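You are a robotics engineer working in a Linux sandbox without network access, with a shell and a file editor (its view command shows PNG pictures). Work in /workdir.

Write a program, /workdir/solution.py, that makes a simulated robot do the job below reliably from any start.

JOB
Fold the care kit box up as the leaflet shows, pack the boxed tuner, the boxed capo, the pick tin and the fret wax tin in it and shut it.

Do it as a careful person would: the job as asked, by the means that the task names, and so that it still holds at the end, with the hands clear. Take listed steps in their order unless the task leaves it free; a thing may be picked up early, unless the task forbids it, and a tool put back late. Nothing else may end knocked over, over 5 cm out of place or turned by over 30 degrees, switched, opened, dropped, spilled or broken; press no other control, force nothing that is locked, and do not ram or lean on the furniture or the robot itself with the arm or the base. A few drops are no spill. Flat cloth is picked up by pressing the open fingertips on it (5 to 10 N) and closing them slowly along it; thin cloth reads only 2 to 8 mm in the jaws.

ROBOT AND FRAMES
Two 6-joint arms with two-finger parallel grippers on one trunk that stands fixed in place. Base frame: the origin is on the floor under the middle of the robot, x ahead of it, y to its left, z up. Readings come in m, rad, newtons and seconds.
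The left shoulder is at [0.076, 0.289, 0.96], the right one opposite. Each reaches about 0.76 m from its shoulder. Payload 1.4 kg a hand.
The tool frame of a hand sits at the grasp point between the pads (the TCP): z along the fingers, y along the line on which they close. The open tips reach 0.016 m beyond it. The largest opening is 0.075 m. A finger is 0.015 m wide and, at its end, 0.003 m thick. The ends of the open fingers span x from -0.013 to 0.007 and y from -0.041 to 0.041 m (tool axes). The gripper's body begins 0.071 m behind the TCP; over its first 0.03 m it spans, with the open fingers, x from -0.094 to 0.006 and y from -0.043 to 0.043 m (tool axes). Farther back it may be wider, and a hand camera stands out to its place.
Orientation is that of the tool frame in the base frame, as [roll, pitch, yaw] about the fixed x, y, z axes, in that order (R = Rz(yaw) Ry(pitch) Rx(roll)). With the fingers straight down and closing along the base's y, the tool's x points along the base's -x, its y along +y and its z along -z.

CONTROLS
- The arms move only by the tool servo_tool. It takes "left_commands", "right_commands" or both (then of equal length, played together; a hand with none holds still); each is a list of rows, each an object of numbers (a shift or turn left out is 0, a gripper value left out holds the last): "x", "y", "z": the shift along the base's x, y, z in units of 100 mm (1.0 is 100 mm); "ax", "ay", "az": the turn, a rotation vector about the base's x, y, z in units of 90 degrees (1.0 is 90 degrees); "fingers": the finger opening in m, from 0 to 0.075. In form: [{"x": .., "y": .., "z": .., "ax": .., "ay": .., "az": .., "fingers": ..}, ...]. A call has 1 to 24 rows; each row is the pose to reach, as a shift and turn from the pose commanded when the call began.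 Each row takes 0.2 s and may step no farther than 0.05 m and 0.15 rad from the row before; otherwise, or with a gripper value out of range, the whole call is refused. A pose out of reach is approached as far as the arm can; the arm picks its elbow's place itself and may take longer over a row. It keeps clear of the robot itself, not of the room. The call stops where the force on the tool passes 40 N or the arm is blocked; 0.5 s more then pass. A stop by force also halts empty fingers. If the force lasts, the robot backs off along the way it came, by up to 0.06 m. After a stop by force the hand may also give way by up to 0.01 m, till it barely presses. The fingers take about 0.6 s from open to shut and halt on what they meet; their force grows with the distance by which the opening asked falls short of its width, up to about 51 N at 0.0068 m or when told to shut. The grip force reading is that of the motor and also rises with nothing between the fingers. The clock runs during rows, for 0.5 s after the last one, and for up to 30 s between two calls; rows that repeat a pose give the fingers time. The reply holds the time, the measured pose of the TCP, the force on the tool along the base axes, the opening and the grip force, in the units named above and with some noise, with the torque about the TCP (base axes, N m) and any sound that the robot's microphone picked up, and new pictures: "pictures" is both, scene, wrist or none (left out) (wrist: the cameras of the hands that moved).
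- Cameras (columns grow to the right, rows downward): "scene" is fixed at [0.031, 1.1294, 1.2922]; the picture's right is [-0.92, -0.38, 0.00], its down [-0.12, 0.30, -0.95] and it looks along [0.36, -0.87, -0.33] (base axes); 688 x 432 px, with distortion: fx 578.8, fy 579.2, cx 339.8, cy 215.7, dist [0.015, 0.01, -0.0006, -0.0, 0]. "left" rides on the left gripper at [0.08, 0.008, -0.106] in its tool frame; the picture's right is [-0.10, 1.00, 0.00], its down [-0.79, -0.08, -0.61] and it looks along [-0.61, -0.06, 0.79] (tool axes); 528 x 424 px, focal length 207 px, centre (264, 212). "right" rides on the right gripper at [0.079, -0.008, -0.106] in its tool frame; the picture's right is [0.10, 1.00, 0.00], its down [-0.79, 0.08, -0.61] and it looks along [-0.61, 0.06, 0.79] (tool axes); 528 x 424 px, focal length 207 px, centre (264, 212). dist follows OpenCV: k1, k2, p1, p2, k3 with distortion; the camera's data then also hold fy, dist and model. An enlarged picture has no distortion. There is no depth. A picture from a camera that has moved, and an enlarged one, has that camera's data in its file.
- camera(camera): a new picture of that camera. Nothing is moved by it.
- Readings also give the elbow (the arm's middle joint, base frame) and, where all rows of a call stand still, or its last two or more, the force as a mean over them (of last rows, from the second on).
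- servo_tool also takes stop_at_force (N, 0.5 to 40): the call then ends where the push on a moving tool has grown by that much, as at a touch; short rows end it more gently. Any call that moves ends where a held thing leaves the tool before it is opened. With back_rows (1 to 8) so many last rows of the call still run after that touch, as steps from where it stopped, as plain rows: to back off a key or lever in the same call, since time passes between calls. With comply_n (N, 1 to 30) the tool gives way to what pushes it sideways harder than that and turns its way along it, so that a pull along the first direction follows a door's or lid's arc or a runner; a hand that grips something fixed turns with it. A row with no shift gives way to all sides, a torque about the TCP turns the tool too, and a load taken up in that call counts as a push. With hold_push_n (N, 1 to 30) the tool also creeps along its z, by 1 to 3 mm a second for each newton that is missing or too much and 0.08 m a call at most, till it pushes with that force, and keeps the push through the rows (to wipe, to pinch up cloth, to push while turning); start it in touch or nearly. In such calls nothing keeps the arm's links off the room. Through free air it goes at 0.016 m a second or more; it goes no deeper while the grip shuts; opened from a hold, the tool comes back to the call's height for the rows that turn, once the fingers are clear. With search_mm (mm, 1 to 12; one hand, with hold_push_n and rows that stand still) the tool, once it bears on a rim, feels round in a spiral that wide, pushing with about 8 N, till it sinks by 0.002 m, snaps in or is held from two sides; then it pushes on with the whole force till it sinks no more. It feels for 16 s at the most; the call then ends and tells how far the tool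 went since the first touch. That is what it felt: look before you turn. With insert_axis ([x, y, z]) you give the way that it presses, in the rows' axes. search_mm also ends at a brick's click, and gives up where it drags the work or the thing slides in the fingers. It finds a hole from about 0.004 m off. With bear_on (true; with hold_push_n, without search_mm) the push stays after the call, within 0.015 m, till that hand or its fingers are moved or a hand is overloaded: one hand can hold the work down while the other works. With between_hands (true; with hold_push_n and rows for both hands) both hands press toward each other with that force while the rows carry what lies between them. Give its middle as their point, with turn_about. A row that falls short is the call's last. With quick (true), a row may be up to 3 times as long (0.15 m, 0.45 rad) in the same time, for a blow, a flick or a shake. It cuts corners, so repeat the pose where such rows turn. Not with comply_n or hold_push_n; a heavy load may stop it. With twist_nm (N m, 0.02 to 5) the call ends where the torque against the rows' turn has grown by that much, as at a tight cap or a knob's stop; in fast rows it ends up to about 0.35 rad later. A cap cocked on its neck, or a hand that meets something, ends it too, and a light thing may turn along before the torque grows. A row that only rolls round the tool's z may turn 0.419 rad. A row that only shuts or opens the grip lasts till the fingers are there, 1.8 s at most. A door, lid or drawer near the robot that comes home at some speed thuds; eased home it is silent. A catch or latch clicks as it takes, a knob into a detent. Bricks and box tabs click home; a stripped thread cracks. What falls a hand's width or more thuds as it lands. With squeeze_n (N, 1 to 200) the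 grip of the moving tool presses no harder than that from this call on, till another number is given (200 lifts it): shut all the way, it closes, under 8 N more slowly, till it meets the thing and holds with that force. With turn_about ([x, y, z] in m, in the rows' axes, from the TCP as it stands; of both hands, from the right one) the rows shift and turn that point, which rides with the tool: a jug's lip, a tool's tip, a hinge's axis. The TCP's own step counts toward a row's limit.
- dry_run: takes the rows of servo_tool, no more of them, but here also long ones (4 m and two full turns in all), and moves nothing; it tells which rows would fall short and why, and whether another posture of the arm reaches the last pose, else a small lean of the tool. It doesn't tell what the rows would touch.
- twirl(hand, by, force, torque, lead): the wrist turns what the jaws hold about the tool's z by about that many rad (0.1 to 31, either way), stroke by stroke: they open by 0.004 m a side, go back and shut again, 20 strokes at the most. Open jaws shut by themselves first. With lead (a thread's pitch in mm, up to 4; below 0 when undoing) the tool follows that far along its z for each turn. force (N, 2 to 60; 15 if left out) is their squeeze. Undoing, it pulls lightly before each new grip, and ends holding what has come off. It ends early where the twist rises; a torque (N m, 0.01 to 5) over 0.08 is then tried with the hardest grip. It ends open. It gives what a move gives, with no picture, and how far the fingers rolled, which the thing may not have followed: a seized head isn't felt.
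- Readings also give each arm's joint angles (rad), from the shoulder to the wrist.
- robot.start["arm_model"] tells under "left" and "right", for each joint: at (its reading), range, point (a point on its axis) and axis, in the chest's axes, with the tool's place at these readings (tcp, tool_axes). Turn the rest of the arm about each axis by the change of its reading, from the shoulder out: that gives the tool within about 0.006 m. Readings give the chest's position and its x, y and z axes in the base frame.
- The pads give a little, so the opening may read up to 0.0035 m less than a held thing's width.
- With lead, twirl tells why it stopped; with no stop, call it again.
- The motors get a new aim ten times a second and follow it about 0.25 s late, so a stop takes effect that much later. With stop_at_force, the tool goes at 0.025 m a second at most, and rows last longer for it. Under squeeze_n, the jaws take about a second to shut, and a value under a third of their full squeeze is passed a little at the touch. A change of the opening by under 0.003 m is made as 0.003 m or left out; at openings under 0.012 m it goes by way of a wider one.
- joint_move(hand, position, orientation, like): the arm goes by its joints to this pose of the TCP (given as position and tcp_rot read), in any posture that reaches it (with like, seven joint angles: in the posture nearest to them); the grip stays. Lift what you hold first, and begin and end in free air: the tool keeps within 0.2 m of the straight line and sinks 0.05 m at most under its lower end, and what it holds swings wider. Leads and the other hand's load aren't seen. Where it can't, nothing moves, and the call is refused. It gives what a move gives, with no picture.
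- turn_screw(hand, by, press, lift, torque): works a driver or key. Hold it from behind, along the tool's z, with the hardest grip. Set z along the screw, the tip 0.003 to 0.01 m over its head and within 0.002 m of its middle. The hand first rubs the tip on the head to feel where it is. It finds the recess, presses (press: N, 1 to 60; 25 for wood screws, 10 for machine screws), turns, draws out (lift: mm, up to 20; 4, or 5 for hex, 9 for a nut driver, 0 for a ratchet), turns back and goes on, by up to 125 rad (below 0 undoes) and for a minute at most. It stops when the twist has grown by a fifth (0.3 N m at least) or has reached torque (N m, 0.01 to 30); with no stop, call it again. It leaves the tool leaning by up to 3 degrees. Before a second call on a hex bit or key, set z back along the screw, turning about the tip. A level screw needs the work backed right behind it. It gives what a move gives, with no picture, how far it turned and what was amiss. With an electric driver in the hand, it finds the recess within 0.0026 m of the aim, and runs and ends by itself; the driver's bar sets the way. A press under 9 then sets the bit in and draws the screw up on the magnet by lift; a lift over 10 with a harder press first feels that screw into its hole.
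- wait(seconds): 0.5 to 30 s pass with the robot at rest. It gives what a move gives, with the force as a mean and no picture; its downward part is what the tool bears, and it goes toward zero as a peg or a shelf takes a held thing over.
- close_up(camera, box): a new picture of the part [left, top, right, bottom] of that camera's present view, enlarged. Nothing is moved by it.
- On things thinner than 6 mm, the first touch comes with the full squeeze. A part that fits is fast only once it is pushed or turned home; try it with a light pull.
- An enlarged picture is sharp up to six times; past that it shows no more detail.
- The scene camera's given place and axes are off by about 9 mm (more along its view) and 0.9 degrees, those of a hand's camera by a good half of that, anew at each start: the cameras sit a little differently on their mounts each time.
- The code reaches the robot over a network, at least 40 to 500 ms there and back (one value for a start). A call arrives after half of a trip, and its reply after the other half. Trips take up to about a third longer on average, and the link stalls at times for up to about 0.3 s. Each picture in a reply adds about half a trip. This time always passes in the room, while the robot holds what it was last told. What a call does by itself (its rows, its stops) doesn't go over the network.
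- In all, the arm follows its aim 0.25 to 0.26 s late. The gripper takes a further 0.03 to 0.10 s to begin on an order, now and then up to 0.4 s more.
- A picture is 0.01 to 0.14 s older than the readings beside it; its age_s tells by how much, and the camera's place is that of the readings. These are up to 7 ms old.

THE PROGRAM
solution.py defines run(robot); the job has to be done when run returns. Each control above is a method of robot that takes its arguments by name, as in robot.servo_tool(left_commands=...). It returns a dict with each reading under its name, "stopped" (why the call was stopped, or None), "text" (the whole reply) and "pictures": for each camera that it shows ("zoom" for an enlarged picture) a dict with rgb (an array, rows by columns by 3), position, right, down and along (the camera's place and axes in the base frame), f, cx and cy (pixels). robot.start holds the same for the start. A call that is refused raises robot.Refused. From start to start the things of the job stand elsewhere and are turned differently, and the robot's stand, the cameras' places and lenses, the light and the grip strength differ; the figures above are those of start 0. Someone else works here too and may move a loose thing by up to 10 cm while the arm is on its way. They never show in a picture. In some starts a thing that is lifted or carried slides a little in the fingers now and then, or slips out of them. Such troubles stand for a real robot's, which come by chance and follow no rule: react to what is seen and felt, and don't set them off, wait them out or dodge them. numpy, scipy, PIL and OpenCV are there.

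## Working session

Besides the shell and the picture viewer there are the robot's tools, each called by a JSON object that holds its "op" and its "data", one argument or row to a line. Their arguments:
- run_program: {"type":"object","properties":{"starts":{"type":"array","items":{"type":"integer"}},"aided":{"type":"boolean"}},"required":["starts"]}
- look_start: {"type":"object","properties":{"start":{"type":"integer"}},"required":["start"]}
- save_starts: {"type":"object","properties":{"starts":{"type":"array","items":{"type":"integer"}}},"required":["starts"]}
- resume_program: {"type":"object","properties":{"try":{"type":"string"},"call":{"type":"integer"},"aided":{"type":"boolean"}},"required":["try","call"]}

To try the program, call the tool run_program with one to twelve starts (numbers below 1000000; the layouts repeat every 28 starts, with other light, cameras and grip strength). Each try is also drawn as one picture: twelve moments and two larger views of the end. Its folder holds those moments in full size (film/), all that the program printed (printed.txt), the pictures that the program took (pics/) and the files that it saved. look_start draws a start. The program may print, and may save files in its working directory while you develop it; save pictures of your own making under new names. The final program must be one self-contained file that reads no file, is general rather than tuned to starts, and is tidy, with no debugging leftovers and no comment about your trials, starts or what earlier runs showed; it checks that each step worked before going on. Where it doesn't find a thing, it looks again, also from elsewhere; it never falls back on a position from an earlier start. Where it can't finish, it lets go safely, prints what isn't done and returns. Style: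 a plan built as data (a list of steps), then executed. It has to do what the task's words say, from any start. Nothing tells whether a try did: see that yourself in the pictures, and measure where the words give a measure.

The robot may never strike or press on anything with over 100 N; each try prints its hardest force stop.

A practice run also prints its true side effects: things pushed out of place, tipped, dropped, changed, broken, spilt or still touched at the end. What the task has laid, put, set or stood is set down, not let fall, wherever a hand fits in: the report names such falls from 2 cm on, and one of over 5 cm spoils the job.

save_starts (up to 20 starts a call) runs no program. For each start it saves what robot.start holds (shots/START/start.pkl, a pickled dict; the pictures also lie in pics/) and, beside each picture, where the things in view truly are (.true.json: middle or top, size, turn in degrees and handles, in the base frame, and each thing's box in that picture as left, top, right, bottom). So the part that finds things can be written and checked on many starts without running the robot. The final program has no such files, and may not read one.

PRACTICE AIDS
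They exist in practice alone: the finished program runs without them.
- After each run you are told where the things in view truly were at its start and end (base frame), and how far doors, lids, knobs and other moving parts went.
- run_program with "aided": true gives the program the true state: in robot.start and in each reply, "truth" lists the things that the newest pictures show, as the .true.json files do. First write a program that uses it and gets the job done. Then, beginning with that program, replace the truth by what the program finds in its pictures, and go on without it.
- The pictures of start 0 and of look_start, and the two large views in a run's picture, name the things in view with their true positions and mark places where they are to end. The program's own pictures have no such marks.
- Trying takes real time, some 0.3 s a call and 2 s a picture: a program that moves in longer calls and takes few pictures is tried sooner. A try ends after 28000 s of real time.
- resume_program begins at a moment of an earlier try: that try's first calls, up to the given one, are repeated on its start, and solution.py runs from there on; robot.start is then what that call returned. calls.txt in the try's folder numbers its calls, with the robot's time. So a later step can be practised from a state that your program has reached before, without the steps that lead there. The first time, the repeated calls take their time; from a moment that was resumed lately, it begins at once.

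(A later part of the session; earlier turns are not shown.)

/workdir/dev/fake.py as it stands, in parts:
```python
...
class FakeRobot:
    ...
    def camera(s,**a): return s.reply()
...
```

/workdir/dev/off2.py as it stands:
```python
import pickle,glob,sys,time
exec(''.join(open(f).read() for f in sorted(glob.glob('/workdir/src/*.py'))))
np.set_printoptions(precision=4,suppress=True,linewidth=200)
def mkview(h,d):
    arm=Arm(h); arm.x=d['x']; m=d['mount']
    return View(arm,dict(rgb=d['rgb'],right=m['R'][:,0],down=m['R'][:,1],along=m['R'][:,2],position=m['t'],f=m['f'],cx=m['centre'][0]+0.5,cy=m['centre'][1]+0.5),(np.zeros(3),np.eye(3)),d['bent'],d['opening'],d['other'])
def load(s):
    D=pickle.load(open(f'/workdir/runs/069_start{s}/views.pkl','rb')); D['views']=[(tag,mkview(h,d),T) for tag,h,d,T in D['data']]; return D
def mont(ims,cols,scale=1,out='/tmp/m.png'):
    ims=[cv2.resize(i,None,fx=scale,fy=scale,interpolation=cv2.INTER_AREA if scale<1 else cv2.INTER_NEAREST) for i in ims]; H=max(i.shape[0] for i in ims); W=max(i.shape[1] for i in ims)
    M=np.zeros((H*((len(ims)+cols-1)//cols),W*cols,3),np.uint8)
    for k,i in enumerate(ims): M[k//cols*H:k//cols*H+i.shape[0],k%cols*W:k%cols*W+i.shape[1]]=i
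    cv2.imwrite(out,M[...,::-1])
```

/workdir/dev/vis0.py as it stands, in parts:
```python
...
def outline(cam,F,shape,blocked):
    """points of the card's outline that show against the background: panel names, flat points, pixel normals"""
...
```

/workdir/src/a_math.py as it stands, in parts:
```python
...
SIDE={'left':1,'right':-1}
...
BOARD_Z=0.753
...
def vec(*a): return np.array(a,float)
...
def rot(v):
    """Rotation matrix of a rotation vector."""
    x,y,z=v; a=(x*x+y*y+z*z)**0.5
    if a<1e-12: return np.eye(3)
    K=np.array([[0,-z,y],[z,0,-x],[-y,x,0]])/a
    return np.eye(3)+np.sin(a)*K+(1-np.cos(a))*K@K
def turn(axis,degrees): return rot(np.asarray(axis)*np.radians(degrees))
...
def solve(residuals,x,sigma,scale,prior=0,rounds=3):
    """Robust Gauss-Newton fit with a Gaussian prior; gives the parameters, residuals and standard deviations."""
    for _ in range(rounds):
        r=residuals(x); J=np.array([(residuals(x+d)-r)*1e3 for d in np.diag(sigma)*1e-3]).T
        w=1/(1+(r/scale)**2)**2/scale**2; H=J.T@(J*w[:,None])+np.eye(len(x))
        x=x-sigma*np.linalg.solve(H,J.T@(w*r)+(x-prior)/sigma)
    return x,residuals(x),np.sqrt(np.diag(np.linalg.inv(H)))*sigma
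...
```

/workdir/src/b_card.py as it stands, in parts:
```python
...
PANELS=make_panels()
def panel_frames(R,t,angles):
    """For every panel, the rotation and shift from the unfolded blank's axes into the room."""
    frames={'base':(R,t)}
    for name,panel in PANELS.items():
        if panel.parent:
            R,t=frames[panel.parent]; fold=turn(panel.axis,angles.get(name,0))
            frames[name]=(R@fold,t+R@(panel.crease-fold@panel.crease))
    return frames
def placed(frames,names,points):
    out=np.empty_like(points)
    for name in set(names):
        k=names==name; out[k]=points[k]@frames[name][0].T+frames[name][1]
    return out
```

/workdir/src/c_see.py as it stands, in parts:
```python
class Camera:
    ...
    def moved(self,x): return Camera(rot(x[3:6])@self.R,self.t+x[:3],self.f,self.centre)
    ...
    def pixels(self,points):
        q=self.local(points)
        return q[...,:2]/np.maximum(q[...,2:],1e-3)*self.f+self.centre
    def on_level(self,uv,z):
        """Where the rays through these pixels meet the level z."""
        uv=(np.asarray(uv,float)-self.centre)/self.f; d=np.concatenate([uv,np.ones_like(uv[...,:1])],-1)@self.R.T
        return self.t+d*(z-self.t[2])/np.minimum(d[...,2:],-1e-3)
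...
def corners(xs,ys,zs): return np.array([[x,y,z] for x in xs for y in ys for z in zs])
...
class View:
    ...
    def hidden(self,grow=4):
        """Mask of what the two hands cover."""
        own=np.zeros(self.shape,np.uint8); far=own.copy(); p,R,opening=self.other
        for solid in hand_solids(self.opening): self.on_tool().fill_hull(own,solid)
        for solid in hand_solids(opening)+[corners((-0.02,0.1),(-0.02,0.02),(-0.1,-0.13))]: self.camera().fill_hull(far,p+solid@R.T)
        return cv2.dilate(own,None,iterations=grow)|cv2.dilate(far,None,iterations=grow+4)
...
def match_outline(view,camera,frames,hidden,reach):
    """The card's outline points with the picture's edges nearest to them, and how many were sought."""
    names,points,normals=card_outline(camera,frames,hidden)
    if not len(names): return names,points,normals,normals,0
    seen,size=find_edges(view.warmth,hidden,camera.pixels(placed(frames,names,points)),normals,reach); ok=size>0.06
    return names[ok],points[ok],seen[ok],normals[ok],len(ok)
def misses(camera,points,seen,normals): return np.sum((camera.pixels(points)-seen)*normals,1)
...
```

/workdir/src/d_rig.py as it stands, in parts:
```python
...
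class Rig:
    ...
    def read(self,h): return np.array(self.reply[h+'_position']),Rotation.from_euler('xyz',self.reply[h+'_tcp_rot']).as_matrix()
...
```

View /tmp/m.png

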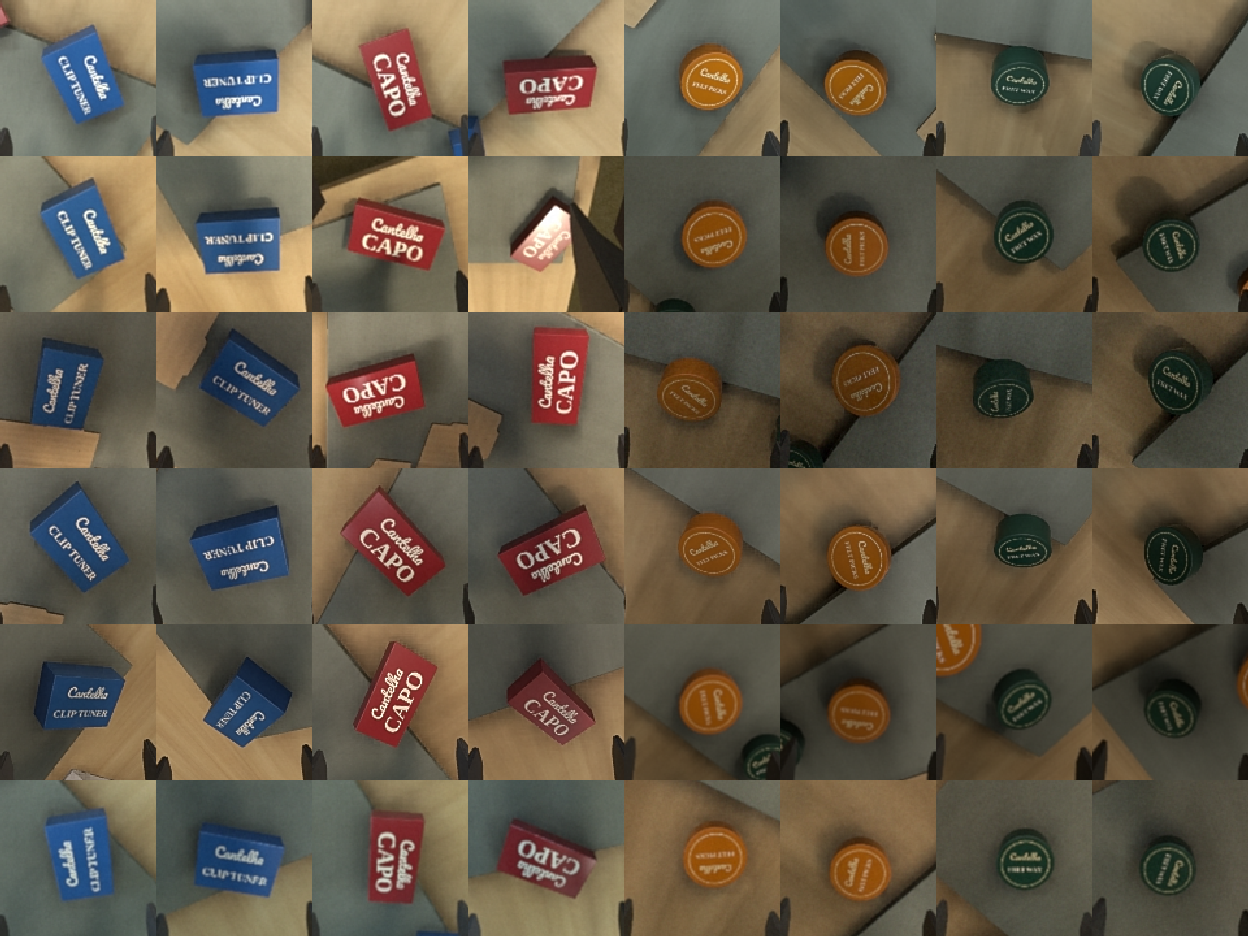

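```bash
cd /workdir && cat > /tmp/a.py <<'E'
exec(open('/workdir/dev/off2.py').read())
D=load(4); ims=[]
for tag,v,T in D['views'][:6]:
    ims.append(v.rgb); print(tag,{n:T[n]['now'] for n in T if 'now' in T[n] and abs(T[n]['now'])>0.5},T.get('box',{}).get('centre'),v.camera().t)
mont(ims,3,0.8)
E
python3 /tmp/a.py
```

```text
over {} [0.508, 0.005, 0.754] [0.3503 0.2632 1.092 ]
over {} [0.508, 0.005, 0.754] [0.3826 0.3653 1.0849]
boxed tuner {} [0.508, 0.005, 0.754] [0.4881 0.313  0.9542]
boxed tuner {} [0.508, 0.005, 0.754] [0.4484 0.177  0.9498]
boxed capo {} [0.508, 0.005, 0.754] [0.358  0.2901 0.9571]
boxed capo {} [0.508, 0.005, 0.754] [0.3006 0.1634 0.9578]
```

View /tmp/m.png

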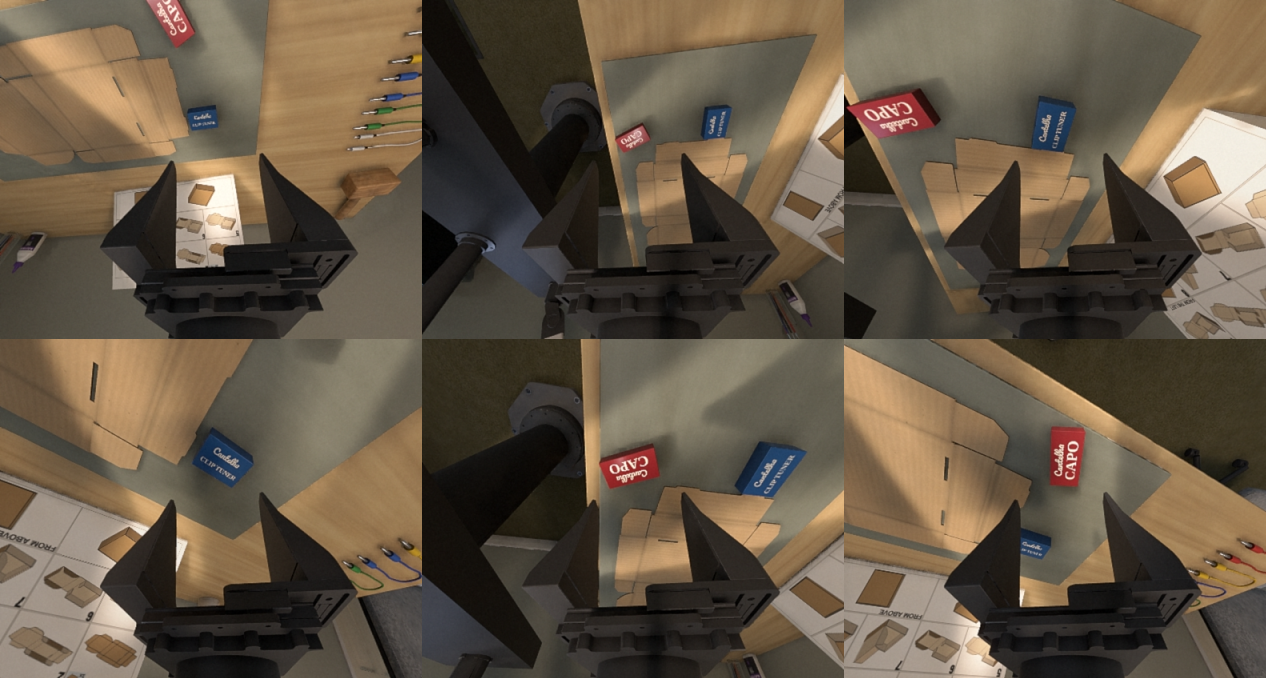

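```bash
cd /workdir && cp -r src dev/src_v1 && cat > /tmp/new.py <<'E'
TABLE_Z=0.740
BOARD=vec(0.17,0.39)
def best_place(views,outlines,guess,spans,steps,width,polarity=1):
    """The place (x, y, yaw) near the guess at which the outlines (points, normals) part warm from cold best, and the score."""
    shifts=corners(*(g+np.arange(-span,span+step/2,step) for g,span,step in zip(guess[:2],spans,steps)),[0]); best=(-1,guess)
    images=[np.where(view.hidden(8),np.nan,cv2.GaussianBlur(view.warmth,(0,0),width*250)).astype(np.float32) for view in views]
    for yaw in guess[2]+np.arange(-spans[2],spans[2]+steps[2]/2,steps[2]):
        score=np.zeros(len(shifts))
        for view,image,(points,normals) in zip(views,images,outlines):
            inner,outer=(sample(image,view.camera().pixels(shifts[:,None]+(points+s*width*normals)@turn(Z,yaw).T),np.nan) for s in(-1,1))
            score+=np.nansum(np.clip(polarity*(inner-outer),-0.2,0.2),1)/len(points)/len(views)
        k=np.argmax(score)
        if score[k]>best[0]: best=(score[k],vec(*shifts[k,:2],yaw))
    return best
def sample(image,uv,outside=None):
    uv=uv.astype(np.float32); border={'borderMode':cv2.BORDER_REPLICATE} if outside is None else {'borderValue':outside}
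    return cv2.remap(image,uv[...,0],uv[...,1],cv2.INTER_LINEAR,**border)
def board_outline(camera,place):
    """Points and normals, in the board's axes, of its edge as the camera sees it."""
    u=np.linspace(-0.95,0.95,20); eye=turn(Z,-place[2])@(camera.t-vec(*place[:2],0)); points,normals=[],[]
    for normal in(X,-X,Y,-Y):
        edge=(normal+np.outer(u,np.cross(Z,normal)))*vec(*BOARD,0)
        points.append(edge+Z*(TABLE_Z if (eye-edge[0])@normal>0 else BOARD_Z)); normals+=[normal]*len(u)
    return np.concatenate(points),np.array(normals)
def search_board(views,near):
    """The packing board's place (x, y, yaw), and a score."""
    place=vec(*near,0)
    for spans,steps,width in(((0.13,0.24,8),(0.012,0.012,4),0.012),((0.014,0.014,3),(0.002,0.002,0.75),0.004)):
        score,place=best_place(views,[board_outline(v.camera(),place) for v in views],place,spans,steps,width,-1)
    return score,place
def flat_outline():
    """Points and normals of the flat blank's outline."""
    points,normals=(np.concatenate([getattr(p,part) for p in PANELS.values()]) for part in('points','normals'))
    free=[all(cv2.pointPolygonTest(np.float32(p.outline[:,:2]*1000),tuple(q[:2]*1000),True)<-2 for p in PANELS.values()) for q in points+normals*0.008]
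    return points[free][::3]+Z*BOARD_Z,normals[free][::3]
class Good:
    """One of the things to pack: its size, the rule for its colour, and its pose as far as it is known."""
    def __init__(self,name,size,tinge,least):
        self.name,self.half,self.tinge,self.least=name,vec(*size)/2000,tinge,least; self.round=size[0]==size[1]; self.p=self.R=None
        ring=[(cos(a),sin(a)) for a in range(0,360,10)] if self.round else [(1,1),(1,-1),(-1,-1),(-1,1)]
        self.corners=np.array([(x,y,z) for x,y in ring for z in(1,-1)])*self.half
    def blobs(self,view):
        """Patches of the good's colour and of about its size: their middles in the room, and their hulls."""
        tinge=self.tinge(*np.moveaxis(view.tint-view.arm.grey,2,0)); hidden=view.hidden(2); camera=view.camera(); found=[]
        mask=cv2.morphologyEx(np.uint8((tinge>self.least)&(hidden==0)),cv2.MORPH_OPEN,None)
        count,labels=cv2.connectedComponents(cv2.dilate(mask,None,iterations=2))
        for k in range(1,count):
            patch=(labels==k)&(mask>0)
            if patch.sum()<60: continue
            patch&=tinge>0.5*np.percentile(tinge[patch],70)
            hull=cv2.convexHull(np.argwhere(patch)[:,::-1].astype(np.int32))[:,0]; level=camera.on_level(hull,BOARD_Z+0.012)
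            size=cv2.contourArea(np.float32(level[:,:2]))/(4*self.half[0]*self.half[1])
            if 0.2<size<4: found.append(((level.min(0)+level.max(0))/2,hull,size))
        return found
    def fit(self,sights,p,R,sigma):
        """The pose near p, R whose outlines match the hulls seen, and the mean miss in pixels."""
        def pose(x): return p+x[:3],rot(x[3:])@R
        def residuals(x):
            q,M=pose(x); solid=q+self.corners@M.T
            return np.concatenate([np.max(camera.pixels(solid)@ways.T,0)-reach for camera,ways,reach in sights])
        x=np.zeros(6)
        for scale in(12,4,1.5): x,r,_=solve(residuals,x,sigma,scale)
        return np.minimum(np.abs(r),3).mean()+0.02*np.sum((x/sigma)**2),*pose(x)
    def postures(self):
        """Ways for the good to lie on a level top."""
        yaws=[turn(Z,a) for a in range(0,180,30)]
        if self.round: return [np.eye(3)]+[M@turn(X,90) for M in yaws]
        return [M@face for face in(np.eye(3),turn(X,90),turn(Y,90)) for M in yaws]
def sight(view,hull):
    """The camera, and how far a hull reaches along those directions of the picture in which nothing hides it."""
    ways=np.array([(cos(a),sin(a)) for a in range(0,360,10)]); outer=hull[np.argmax(hull@ways.T,0)]
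    free=sample(view.hidden(6).astype(np.float32),(outer+2*ways)[None],1.0)[0]==0
    return view.camera(),ways[free],np.sum(outer*ways,1)[free]+0.3
def cos(a): return np.cos(np.radians(a))
def sin(a): return np.sin(np.radians(a))
def make_goods():
    return [Good('boxed tuner',(60,42,22),lambda red,blue:np.minimum(blue,-red*1.5),0.2),Good('boxed capo',(66,36,18),lambda red,blue:red+0.8*blue,0.17),
            Good('pick tin',(48,48,17),lambda red,blue:-blue-0.2,0.2),Good('fret wax tin',(44,44,18),lambda red,blue:-red-np.maximum(blue,0),0.13)]
E
cat > /tmp/a.py <<'E'
exec(open('/workdir/dev/off2.py').read()); exec(open('/tmp/new.py').read())
for s in (2,3,4,9,11,13):
    D=load(s); T=D['T']; off=D['t']-T['box']['centre']; off[2]=0
    V=[v for tag,v,_ in D['views']]
    for v in V: v.tint=np.log((v.smooth[...,::2]+10)/(v.smooth[...,1:2]+10))
    t0=time.time(); sc,pl=search_board([v for tag,v,_ in D['views'] if tag=='over'],D['t'][:2]-[0,0.05]); b=T['packing board']
    print(s,'board',round(sc,3),((pl[:2]-off[:2]-b['centre'][:2])*1000).round(),round(pl[2]-b['yaw']-90,1),'off',(off*1000).round(),round(time.time()-t0,1))
    P,N=flat_outline(); P=(P+N*0.01)@D['R'].T+D['t']*[1,1,0]
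    for h in SIDE:
        vs=[v for v in V if v.arm.h==h]; c=[]
        for v in vs:
            uv=v.camera().pixels(P)[None]; ok=sample(v.hidden().astype(np.float32),uv,1.0)[0]==0; c+=list(sample(v.tint,uv)[0][ok])
        for v in vs: v.arm.grey=np.median(c,0)
    for g in make_goods():
        t=T[g.name]; c=np.array(t['centre'])+off
        over=[[(int(np.linalg.norm((m-c)[:2])*1000),round(z,1)) for m,hull,z in g.blobs(v) if abs(m[0]-pl[0])<0.3 and abs(m[1]-pl[1])<0.56] for tag,v,_ in D['views'] if tag=='over']
        S=[]
        for tag,v,_ in D['views']:
            if tag==g.name:
                B=[b for b in g.blobs(v) if np.linalg.norm((b[0]-c)[:2])<0.04]
                if B: m,hull,z=max(B,key=lambda b:b[2]); S.append(sight(v,hull))
        t0=time.time()
        r=sorted((g.fit(S,vec(*m[:2],0.748+np.abs(R[2])@g.half),R,np.r_[0.02,0.02,0.008,0.25,0.25,0.5]) for R in g.postures()),key=lambda f:f[0]); e,p,R=r[0]
        print('  ',g.name,len(S),round(e,2),((p-c)*1000).round(1),'tilt',round(np.degrees(np.arccos(abs(R[2,2])))),t['tilt'],'' if g.round else 'yaw %.1f'%((np.degrees(np.arctan2(R[1,0],R[0,0]))-t['yaw']+90)%180-90),round(time.time()-t0,1),[o for o in over if o])
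E
python3 /tmp/a.py
```

```text
2 board 0.067 [-3. -1.] -0.2 off [4. 2. 0.] 0.3
   boxed tuner 2 1.48 [-0.1  1.7 -5. ] tilt 7 0 yaw -1.3 0.1 [[(2, np.float64(1.1))], [(4, np.float64(1.1))]]
   boxed capo 2 1.45 [ 0.2 -0.6 -2.3] tilt 8 15 yaw -0.3 0.1 [[(1, np.float64(1.1))], [(2, np.float64(1.0))]]
   pick tin 2 1.27 [ 3.5  0.4 -4.2] tilt 19 0  0.0 [[(19, np.float64(0.5))], [(3, np.float64(0.7))], [(3, np.float64(0.8))]]
   fret wax tin 2 1.36 [-3.   0.8  4.3] tilt 72 19  0.0 [[(7, np.float64(0.7))], [(2, np.float64(0.7))]]
3 board 0.054 [-1. -2.] 0.5 off [-0.  6.  0.] 0.2
   boxed tuner 2 1.59 [ 0.8 -0.4 -4.4] tilt 6 0 yaw -1.3 0.0 [[(3, np.float64(1.1))], [(1, np.float64(1.1))]]
   boxed capo 2 0.92 [ 0.2 -2.9 -1.8] tilt 6 0 yaw -1.0 0.1 [[(4, np.float64(1.2))]]
   pick tin 2 1.54 [ 4.9  0.4 -4.9] tilt 3 0  0.0 [[(4, np.float64(0.7))], [(6, np.float64(0.7))]]
   fret wax tin 2 1.81 [ 4.7 -0.2 -8.1] tilt 6 0  0.0 [[(3, np.float64(0.8))], [(14, np.float64(0.3))]]
4 board 0.081 [-1. -1.] 0.5 off [-12.   1.   0.] 0.2
   boxed tuner 2 1.55 [-1.1  3.5  0.6] tilt 71 0 yaw 1.2 0.0 [[(2, np.float64(1.2))], [(2, np.float64(1.2))]]
   boxed capo 2 1.37 [ 0.9 -0.6  0.7] tilt 5 0 yaw 1.6 0.1 [[(9, np.float64(0.9))], [(4, np.float64(1.2))]]
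   pick tin 2 1.43 [ 3.6 -2.9 -3.3] tilt 11 23  0.0 [[(1, np.float64(0.7))], [(4, np.float64(0.7))]]
   fret wax tin 2 1.49 [ 4.6 -1.  -4.2] tilt 23 20  0.0 [[(3, np.float64(0.7))], [(5, np.float64(0.7))]]
9 board 0.064 [1. 0.] 0.2 off [-1.  5.  0.] 0.2
   boxed tuner 2 1.44 [ 1.3 -0.3 -2.5] tilt 9 0 yaw 3.0 0.1 [[(1, np.float64(1.2))], [(3, np.float64(1.2))]]
   boxed capo 2 1.4 [ 2.3 -1.3 -1.6] tilt 2 0 yaw -0.8 0.1 [[(3, np.float64(1.2))]]
   pick tin 2 1.45 [ 6.6 -0.1 -0.4] tilt 15 21  0.0 [[(1, np.float64(0.7))], [(5, np.float64(0.7))]]
   fret wax tin 2 1.69 [ 6.5  1.6 -3.9] tilt 24 26  0.0 [[(4, np.float64(0.7))], [(4, np.float64(0.8))]]
11 board 0.082 [-2. -2.] 0.5 off [-1.  5.  0.] 0.2
   boxed tuner 2 1.12 [-3.6 -0.7  0.4] tilt 9 0 yaw 0.3 0.1 [[(8, np.float64(1.1))], [(2, np.float64(1.3))], [(21, np.float64(0.6))]]
   boxed capo 2 0.99 [-1.3 -1.7 -2.2] tilt 17 17 yaw -0.4 0.0 [[(7, np.float64(1.1))], [(2, np.float64(1.1))]]
   pick tin 2 1.52 [ 4.1 -0.8 -3.6] tilt 2 0  0.0 [[(2, np.float64(0.7))], [(2, np.float64(0.7))]]
   fret wax tin 2 1.14 [ 5.3 -1.5 -2.9] tilt 16 0  0.0 [[(2, np.float64(0.8))], [(2, np.float64(0.8))]]
13 board 0.061 [-1.  2.] 0.0 off [2. 2. 0.] 0.2
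   boxed tuner 2 0.95 [-0.5 -0.1 -6.9] tilt 5 0 yaw 0.9 0.1 [[(3, np.float64(1.1))], [(1, np.float64(1.0))]]
   boxed capo 2 1.18 [ 0.6 -1.6 -5.7] tilt 3 0 yaw 1.4 0.0 [[(3, np.float64(1.2))]]
   pick tin 2 1.49 [ 5.7  4.2 -4.4] tilt 7 0  0.0 []
   fret wax tin 2 1.06 [ 5.1  2.1 -5.3] tilt 11 0  0.0 []
```

```bash
cd /workdir && cat > /tmp/a.py <<'E'
exec(open('/workdir/dev/off2.py').read()); exec(open('/tmp/new.py').read())
ims=[]
for s in (2,3,4,9,11,13):
    D=load(s); T=D['T']; off=D['t']-T['box']['centre']; off[2]=0
    V=[v for tag,v,_ in D['views']]
    for v in V: v.tint=np.log((v.smooth[...,::2]+10)/(v.smooth[...,1:2]+10))
    P,N=flat_outline(); P=(P+N*0.01)@D['R'].T+D['t']*[1,1,0]
    for h in SIDE:
        vs=[v for v in V if v.arm.h==h]; c=[]
        for v in vs:
            uv=v.camera().pixels(P)[None]; ok=sample(v.hidden().astype(np.float32),uv,1.0)[0]==0; c+=list(sample(v.tint,uv)[0][ok])
        for v in vs: v.arm.grey=np.median(c,0)
    for g in make_goods():
        t=T[g.name]; c=np.array(t['centre'])+off; o=''
        for tag,v,_ in D['views']:
            if tag==g.name:
                B=[b for b in g.blobs(v) if np.linalg.norm((b[0]-c)[:2])<0.04]
                m,hull,z=max(B,key=lambda b:b[2]); cam,ways,reach=sight(v,hull); R=turn(Z,t['yaw'])
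                U=cam.pixels(c+g.corners@R.T); r=np.max(U@ways.T,0)-reach
                A=np.c_[ways,np.ones(len(ways))]; x=np.linalg.lstsq(A,r,rcond=None)[0]
                if not t['tilt']: o+=f' shift {x[:2].round(1)} grow {x[2]:.1f} rms {np.std(r-A@x):.1f}'
                u=cam.pixels(c).astype(int); im=cv2.resize(np.pad(v.rgb,((50,50),(50,50),(0,0)))[u[1]:u[1]+100,u[0]:u[0]+100],None,fx=2,fy=2,interpolation=cv2.INTER_NEAREST)
                cv2.polylines(im,[np.int32((hull-u+50.5)*2)],True,(0,255,0)); cv2.polylines(im,[cv2.convexHull(np.int32((U-u+50.5)*2))],True,(255,0,255)); ims.append(im)
        if o: print(s,g.name,o)
mont(ims[:24],8,0.85)
E
python3 /tmp/a.py
```

```text
2 boxed tuner  shift [ 0.9 -0.7] grow 2.5 rms 1.2 shift [-2.7 -0.4] grow 2.1 rms 0.6
2 pick tin  shift [-0.7  0.3] grow 2.0 rms 0.6 shift [ 0.6 -1.3] grow 2.7 rms 1.0
3 boxed tuner  shift [ 1.7 -2.3] grow 2.7 rms 1.4 shift [-0.5  0.4] grow 2.2 rms 0.7
3 boxed capo  shift [ 2.6 -2.3] grow 1.8 rms 0.9 shift [0.4 2.8] grow 0.7 rms 0.4
3 pick tin  shift [-2.9 -4.9] grow 3.1 rms 0.9 shift [ 4.7 -2.9] grow 2.7 rms 0.6
3 fret wax tin  shift [-1.8 -2.3] grow 3.4 rms 1.4 shift [ 3.5 -2.4] grow 3.5 rms 1.3
4 boxed tuner  shift [1.  0.5] grow 1.9 rms 0.7 shift [-2.1 -1.2] grow 2.0 rms 0.6
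4 boxed capo  shift [ 0.1 -4.1] grow 1.7 rms 0.6 shift [-0.3 -0.7] grow 1.2 rms 0.5
9 boxed tuner  shift [ 1.1 -0.7] grow 1.8 rms 0.6 shift [-0.6  0.2] grow 1.8 rms 0.6
9 boxed capo  shift [-1.3 -4.1] grow 1.8 rms 0.8 shift [ 1.6 -2.2] grow 2.0 rms 0.9
11 boxed tuner  shift [ 4.3 -0.6] grow 1.6 rms 0.6 shift [-4.   1.2] grow 1.4 rms 0.5
11 pick tin  shift [-1.9 -4.2] grow 2.6 rms 0.7 shift [ 4.3 -2.9] grow 2.6 rms 1.0
11 fret wax tin  shift [-1.4 -2.3] grow 2.2 rms 1.0 shift [ 2.9 -0.3] grow 2.4 rms 0.8
13 boxed tuner  shift [1.7 0.9] grow 1.9 rms 1.1 shift [-1.2  2.1] grow 1.6 rms 0.7
13 boxed capo  shift [ 1.6 -0.7] grow 2.0 rms 0.8 shift [0.2 2.5] grow 1.5 rms 0.8
13 pick tin  shift [-6.4  1.2] grow 1.9 rms 0.8 shift [-0.1 -6.2] grow 2.3 rms 0.5
13 fret wax tin  shift [-4.2 -1. ] grow 1.6 rms 0.7 shift [ 2.7 -3.5] grow 2.2 rms 0.7
```

View /tmp/m.png

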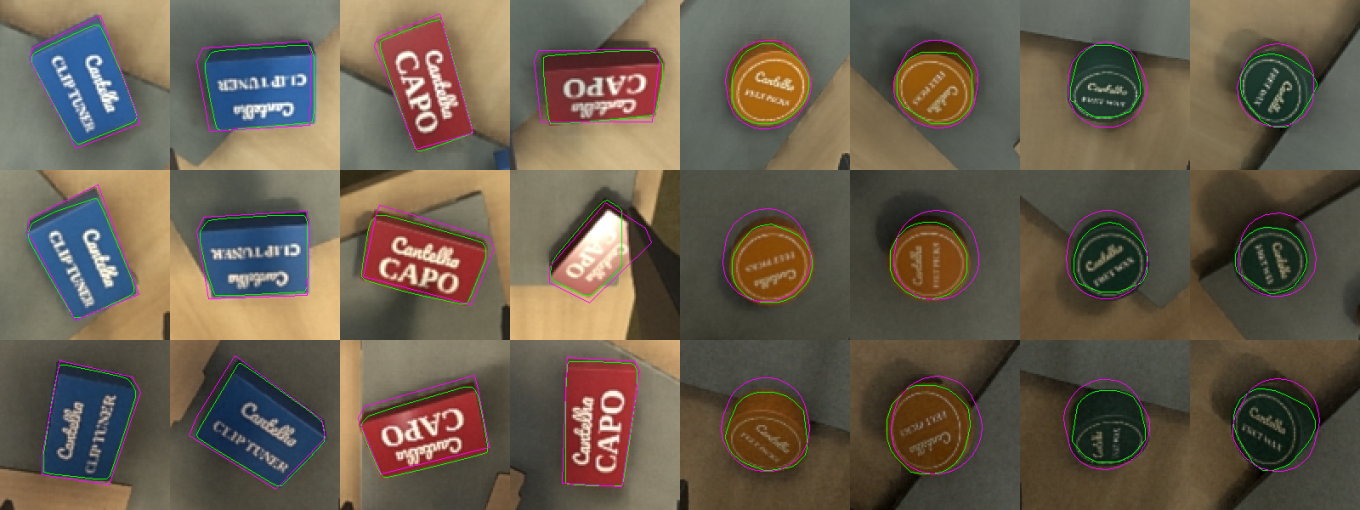

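```bash
cd /workdir && cat > /tmp/a.py <<'E'
exec(open('/workdir/dev/off2.py').read()); exec(open('/tmp/new.py').read())
DS={s:load(s) for s in (2,3,4,9,11,13)}
def blobs(self,view,frac):
    tinge=self.tinge(*np.moveaxis(view.tint-view.arm.grey,2,0)); hidden=view.hidden(2); camera=view.camera(); found=[]
    mask=cv2.morphologyEx(np.uint8((tinge>self.least)&(hidden==0)),cv2.MORPH_OPEN,None)
    count,labels=cv2.connectedComponents(cv2.dilate(mask,None,iterations=2))
    for k in range(1,count):
        patch=(labels==k)&(mask>0)
        if patch.sum()<60: continue
        patch&=tinge>frac*np.percentile(tinge[patch],70)
        hull=cv2.convexHull(np.argwhere(patch)[:,::-1].astype(np.int32))[:,0]; level=camera.on_level(hull,BOARD_Z+0.012)
        size=cv2.contourArea(np.float32(level[:,:2]))/(4*self.half[0]*self.half[1])
        if 0.2<size<4: found.append(((level.min(0)+level.max(0))/2,hull,size))
    return found
for base in(10,4,1):
  for s,D in DS.items():
    V=[v for tag,v,_ in D['views']]
    for v in V: v.tint=np.log((v.smooth[...,::2]+base)/(v.smooth[...,1:2]+base))
    P,N=flat_outline(); P=(P+N*0.01)@D['R'].T+D['t']*[1,1,0]
    for h in SIDE:
        vs=[v for v in V if v.arm.h==h]; c=[]
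        for v in vs:
            uv=v.camera().pixels(P)[None]; ok=sample(v.hidden().astype(np.float32),uv,1.0)[0]==0; c+=list(sample(v.tint,uv)[0][ok])
        for v in vs: v.arm.grey=np.median(c,0)
  for k,frac in((1,0.5),(1,0.3),(1,0),(0.7,0)):
    out=f'{base} {k} {frac}:'
    for g in make_goods():
      g.least*=k; res=[]
      for s,D in DS.items():
        T=D['T']; off=D['t']-T['box']['centre']; off[2]=0; t=T[g.name]; c=np.array(t['centre'])+off
        if t['tilt']: continue
        for tag,v,_ in D['views']:
            if tag==g.name:
                B=[b for b in blobs(g,v,frac) if np.linalg.norm((b[0]-c)[:2])<0.04]
                if not B: res.append((9,9,9)); continue
                m,hull,z=max(B,key=lambda b:b[2]); cam,ways,reach=sight(v,hull); R=turn(Z,t['yaw'])
                U=cam.pixels(c+g.corners@R.T); r=np.max(U@ways.T,0)-reach
                A=np.c_[ways,np.ones(len(ways))]; x=np.linalg.lstsq(A,r,rcond=None)[0]; res.append((np.hypot(*x[:2]),x[2],np.std(r-A@x)))
      res=np.array(res); out+=f'  | sh {res[:,0].mean():.1f} gr {res[:,1].mean():.1f}±{res[:,1].std():.1f} rms {res[:,2].mean():.1f}/{res[:,2].max():.1f}'
    print(out)
E
python3 /tmp/a.py
```

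```text
10 1 0.5:  | sh 2.1 gr 2.0±0.4 rms 0.8/1.4  | sh 2.8 gr 1.6±0.4 rms 0.7/0.9  | sh 4.5 gr 2.5±0.4 rms 0.8/1.0  | sh 3.6 gr 2.6±0.7 rms 1.0/1.4
10 1 0.3:  | sh 2.2 gr 1.6±0.4 rms 0.8/1.5  | sh 2.6 gr 0.7±0.3 rms 0.6/0.8  | sh 4.3 gr 1.5±0.4 rms 0.6/0.8  | sh 3.5 gr 2.0±0.6 rms 0.8/1.3
10 1 0:  | sh 2.2 gr 1.6±0.4 rms 0.8/1.5  | sh 2.5 gr 0.2±0.2 rms 0.6/0.9  | sh 4.3 gr 1.4±0.4 rms 0.6/0.7  | sh 3.5 gr 2.0±0.6 rms 0.8/1.3
10 0.7 0:  | sh 2.2 gr 1.2±0.3 rms 0.8/1.3  | sh 2.5 gr -0.3±0.2 rms 0.6/0.7  | sh 4.2 gr 1.1±0.4 rms 0.6/0.7  | sh 3.6 gr 1.3±0.6 rms 0.7/1.1
4 1 0.5:  | sh 2.1 gr 1.9±0.4 rms 0.8/1.4  | sh 2.8 gr 1.6±0.4 rms 0.7/0.9  | sh 4.3 gr 2.3±0.4 rms 0.7/0.9  | sh 3.6 gr 2.4±0.6 rms 0.9/1.1
4 1 0.3:  | sh 2.2 gr 1.5±0.3 rms 0.8/1.4  | sh 2.6 gr 0.7±0.3 rms 0.6/0.7  | sh 4.2 gr 1.4±0.4 rms 0.5/0.7  | sh 3.6 gr 1.7±0.6 rms 0.7/1.1
4 1 0:  | sh 2.2 gr 1.5±0.3 rms 0.8/1.4  | sh 2.5 gr 0.1±0.2 rms 0.6/0.8  | sh 4.1 gr 1.1±0.4 rms 0.5/0.7  | sh 3.5 gr 1.6±0.5 rms 0.7/1.1
4 0.7 0:  | sh 2.2 gr 1.2±0.3 rms 0.7/1.3  | sh 2.5 gr -0.3±0.2 rms 0.6/0.8  | sh 4.1 gr 0.8±0.4 rms 0.5/0.6  | sh 3.5 gr 1.2±0.6 rms 0.6/1.1
1 1 0.5:  | sh 2.1 gr 1.9±0.4 rms 0.8/1.4  | sh 2.8 gr 1.6±0.4 rms 0.7/0.9  | sh 4.2 gr 2.2±0.4 rms 0.6/0.9  | sh 3.6 gr 2.3±0.6 rms 0.8/1.1
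1 1 0.3:  | sh 2.2 gr 1.5±0.3 rms 0.8/1.4  | sh 2.6 gr 0.7±0.3 rms 0.6/0.7  | sh 4.2 gr 1.3±0.4 rms 0.5/0.7  | sh 3.5 gr 1.6±0.6 rms 0.7/1.1
1 1 0:  | sh 2.2 gr 1.5±0.3 rms 0.8/1.4  | sh 2.5 gr 0.1±0.3 rms 0.6/0.8  | sh 4.1 gr 0.9±0.4 rms 0.5/0.6  | sh 3.5 gr 1.5±0.5 rms 0.7/1.1
1 0.7 0:  | sh 2.2 gr 1.1±0.4 rms 0.8/1.3  | sh 2.5 gr -0.3±0.2 rms 0.6/0.8  | sh 4.1 gr 0.6±0.4 rms 0.5/0.6  | sh 3.5 gr 1.1±0.6 rms 0.6/1.1
```

```bash
cd /workdir && cat > /tmp/a.py <<'E'
exec(open('/workdir/dev/off2.py').read())
import json
print([t['name'] for t in json.load(open(glob.glob('shots/3/pics/*scene*.true.json')[0]))['things'] if 'care kit' not in t['name']])
ims=[]
for s in range(14):
    T={t['name']:t for t in json.load(open(glob.glob(f'shots/{s}/pics/*scene*.true.json')[0]))['things']}
    P=pickle.load(open(f'shots/{s}/start.pkl','rb'))['pictures']['scene']
    cam=Camera(np.array([P['right'],P['down'],P['along']]).T,np.array(P['position']),P['f'],vec(P['cx'],P['cy'])-0.5)
    b=np.array(T['packing board']['centre']); im=np.array(P['rgb']).copy(); Rb=turn(Z,T['packing board']['yaw']+90)
    Q=np.array([[0.21,0.17,0],[0.21,-0.17,0],[0.21+0.12,-0.17,0.21],[0.21+0.12,0.17,0.21]])@Rb.T+[b[0],b[1],0.74]
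    cv2.polylines(im,[np.int32(cam.pixels(Q))],True,(255,0,255)); cv2.polylines(im,[np.int32(cam.pixels(np.array([[1,1,0],[1,-1,0],[-1,-1,0],[-1,1,0]])*[.17,.39,0]@Rb.T+[b[0],b[1],0.753]))],True,(0,255,0))
    ims.append(im)
mont([ims[i] for i in(0,1,3,5,9,13)],3,0.65)
E
python3 /tmp/a.py
```

```text
['boxed tuner', 'boxed capo', 'pick tin', 'fret wax tin', 'packing board']Traceback (most recent call last):
  File "/tmp/a.py", line 9, in <module>
    b=np.array(T['packing board']['centre']); im=np.array(P['rgb']).copy(); Rb=turn(Z,T['packing board']['yaw']+90)
               ~^^^^^^^^^^^^^^^^^
KeyError: 'packing board'
```

View /tmp/m.png

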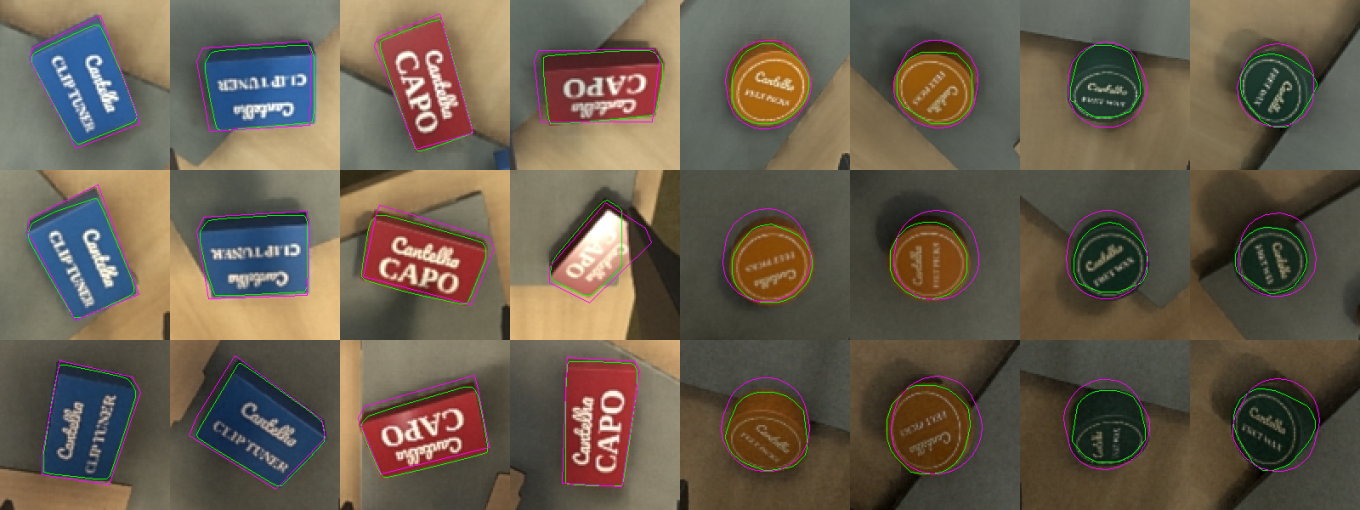

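```bash
cd /workdir && sed -i "s/^for s in range(14):/for s in (0,1,3,5,9,13):/; s/mont(\[ims\[i\] for i in(0,1,3,5,9,13)\],3,0.65)/mont(ims,3,0.65)/" /tmp/a.py && python3 /tmp/a.py
```

```text
['boxed tuner', 'boxed capo', 'pick tin', 'fret wax tin', 'packing board']
```

View /tmp/m.png

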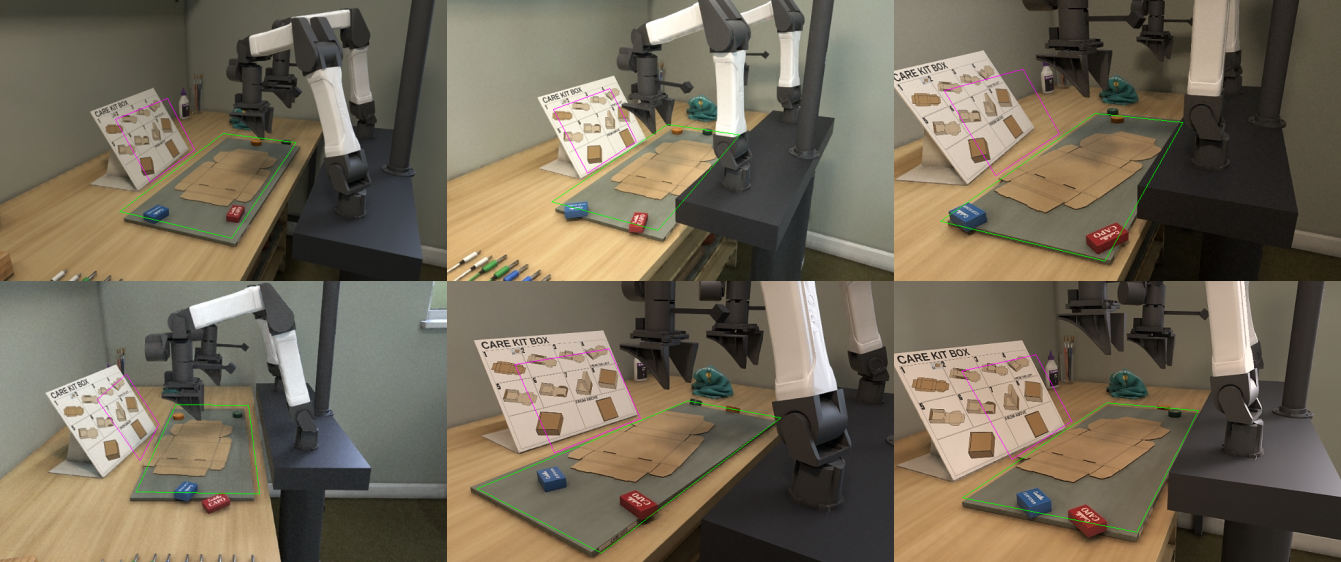

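```bash
cd /workdir && cat > /tmp/a.py <<'E'
exec(open('/workdir/dev/off2.py').read())
rows=[]
for s in (2,3,4,9,11,13):
    D=load(s); frames=panel_frames(D['R'],D['t'],{})
    for tag,v,_ in D['views']:
        start=v.camera(); hidden=v.hidden(); x=np.zeros(6)
        for reach in(8,5,3,3):
            names,points,seen,normals,sought=match_outline(v,start.moved(x),frames,hidden,reach)
            if len(names)<60: break
            room=placed(frames,names,points)
            x,r,_=solve(lambda y:misses(start.moved(y),room,seen,normals),x,np.r_[[0.001]*3,[0.01]*3],reach/3)
        else:
            c=start.moved(x); d=np.sum((c.pixels(room-Z*0.003)-c.pixels(room))*normals,1); size=np.linalg.norm(c.pixels(room+X*0.001)-c.pixels(room),axis=1)
            rows+=list(zip(d,r,size))
A=np.array(rows)
for lo,hi in((-9,-1.5),(-1.5,-0.8),(-0.8,-0.3),(-0.3,0.3),(0.3,0.8),(0.8,1.5),(1.5,9)):
    k=(A[:,0]>lo)&(A[:,0]<=hi); print(lo,hi,k.sum(),np.median(A[k,0]).round(2),np.median(A[k,1]).round(2),np.std(np.clip(A[k,1],-2,2)).round(2))
E
python3 /tmp/a.py
```

```text
-9 -1.5 855 -1.76 -0.1 0.51
-1.5 -0.8 1628 -0.99 -0.02 0.5
-0.8 -0.3 570 -0.58 -0.05 0.51
-0.3 0.3 1106 -0.01 -0.02 0.33
0.3 0.8 1007 0.62 -0.03 0.37
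0.8 1.5 694 1.12 -0.1 0.47
1.5 9 472 1.82 -0.16 0.46
```

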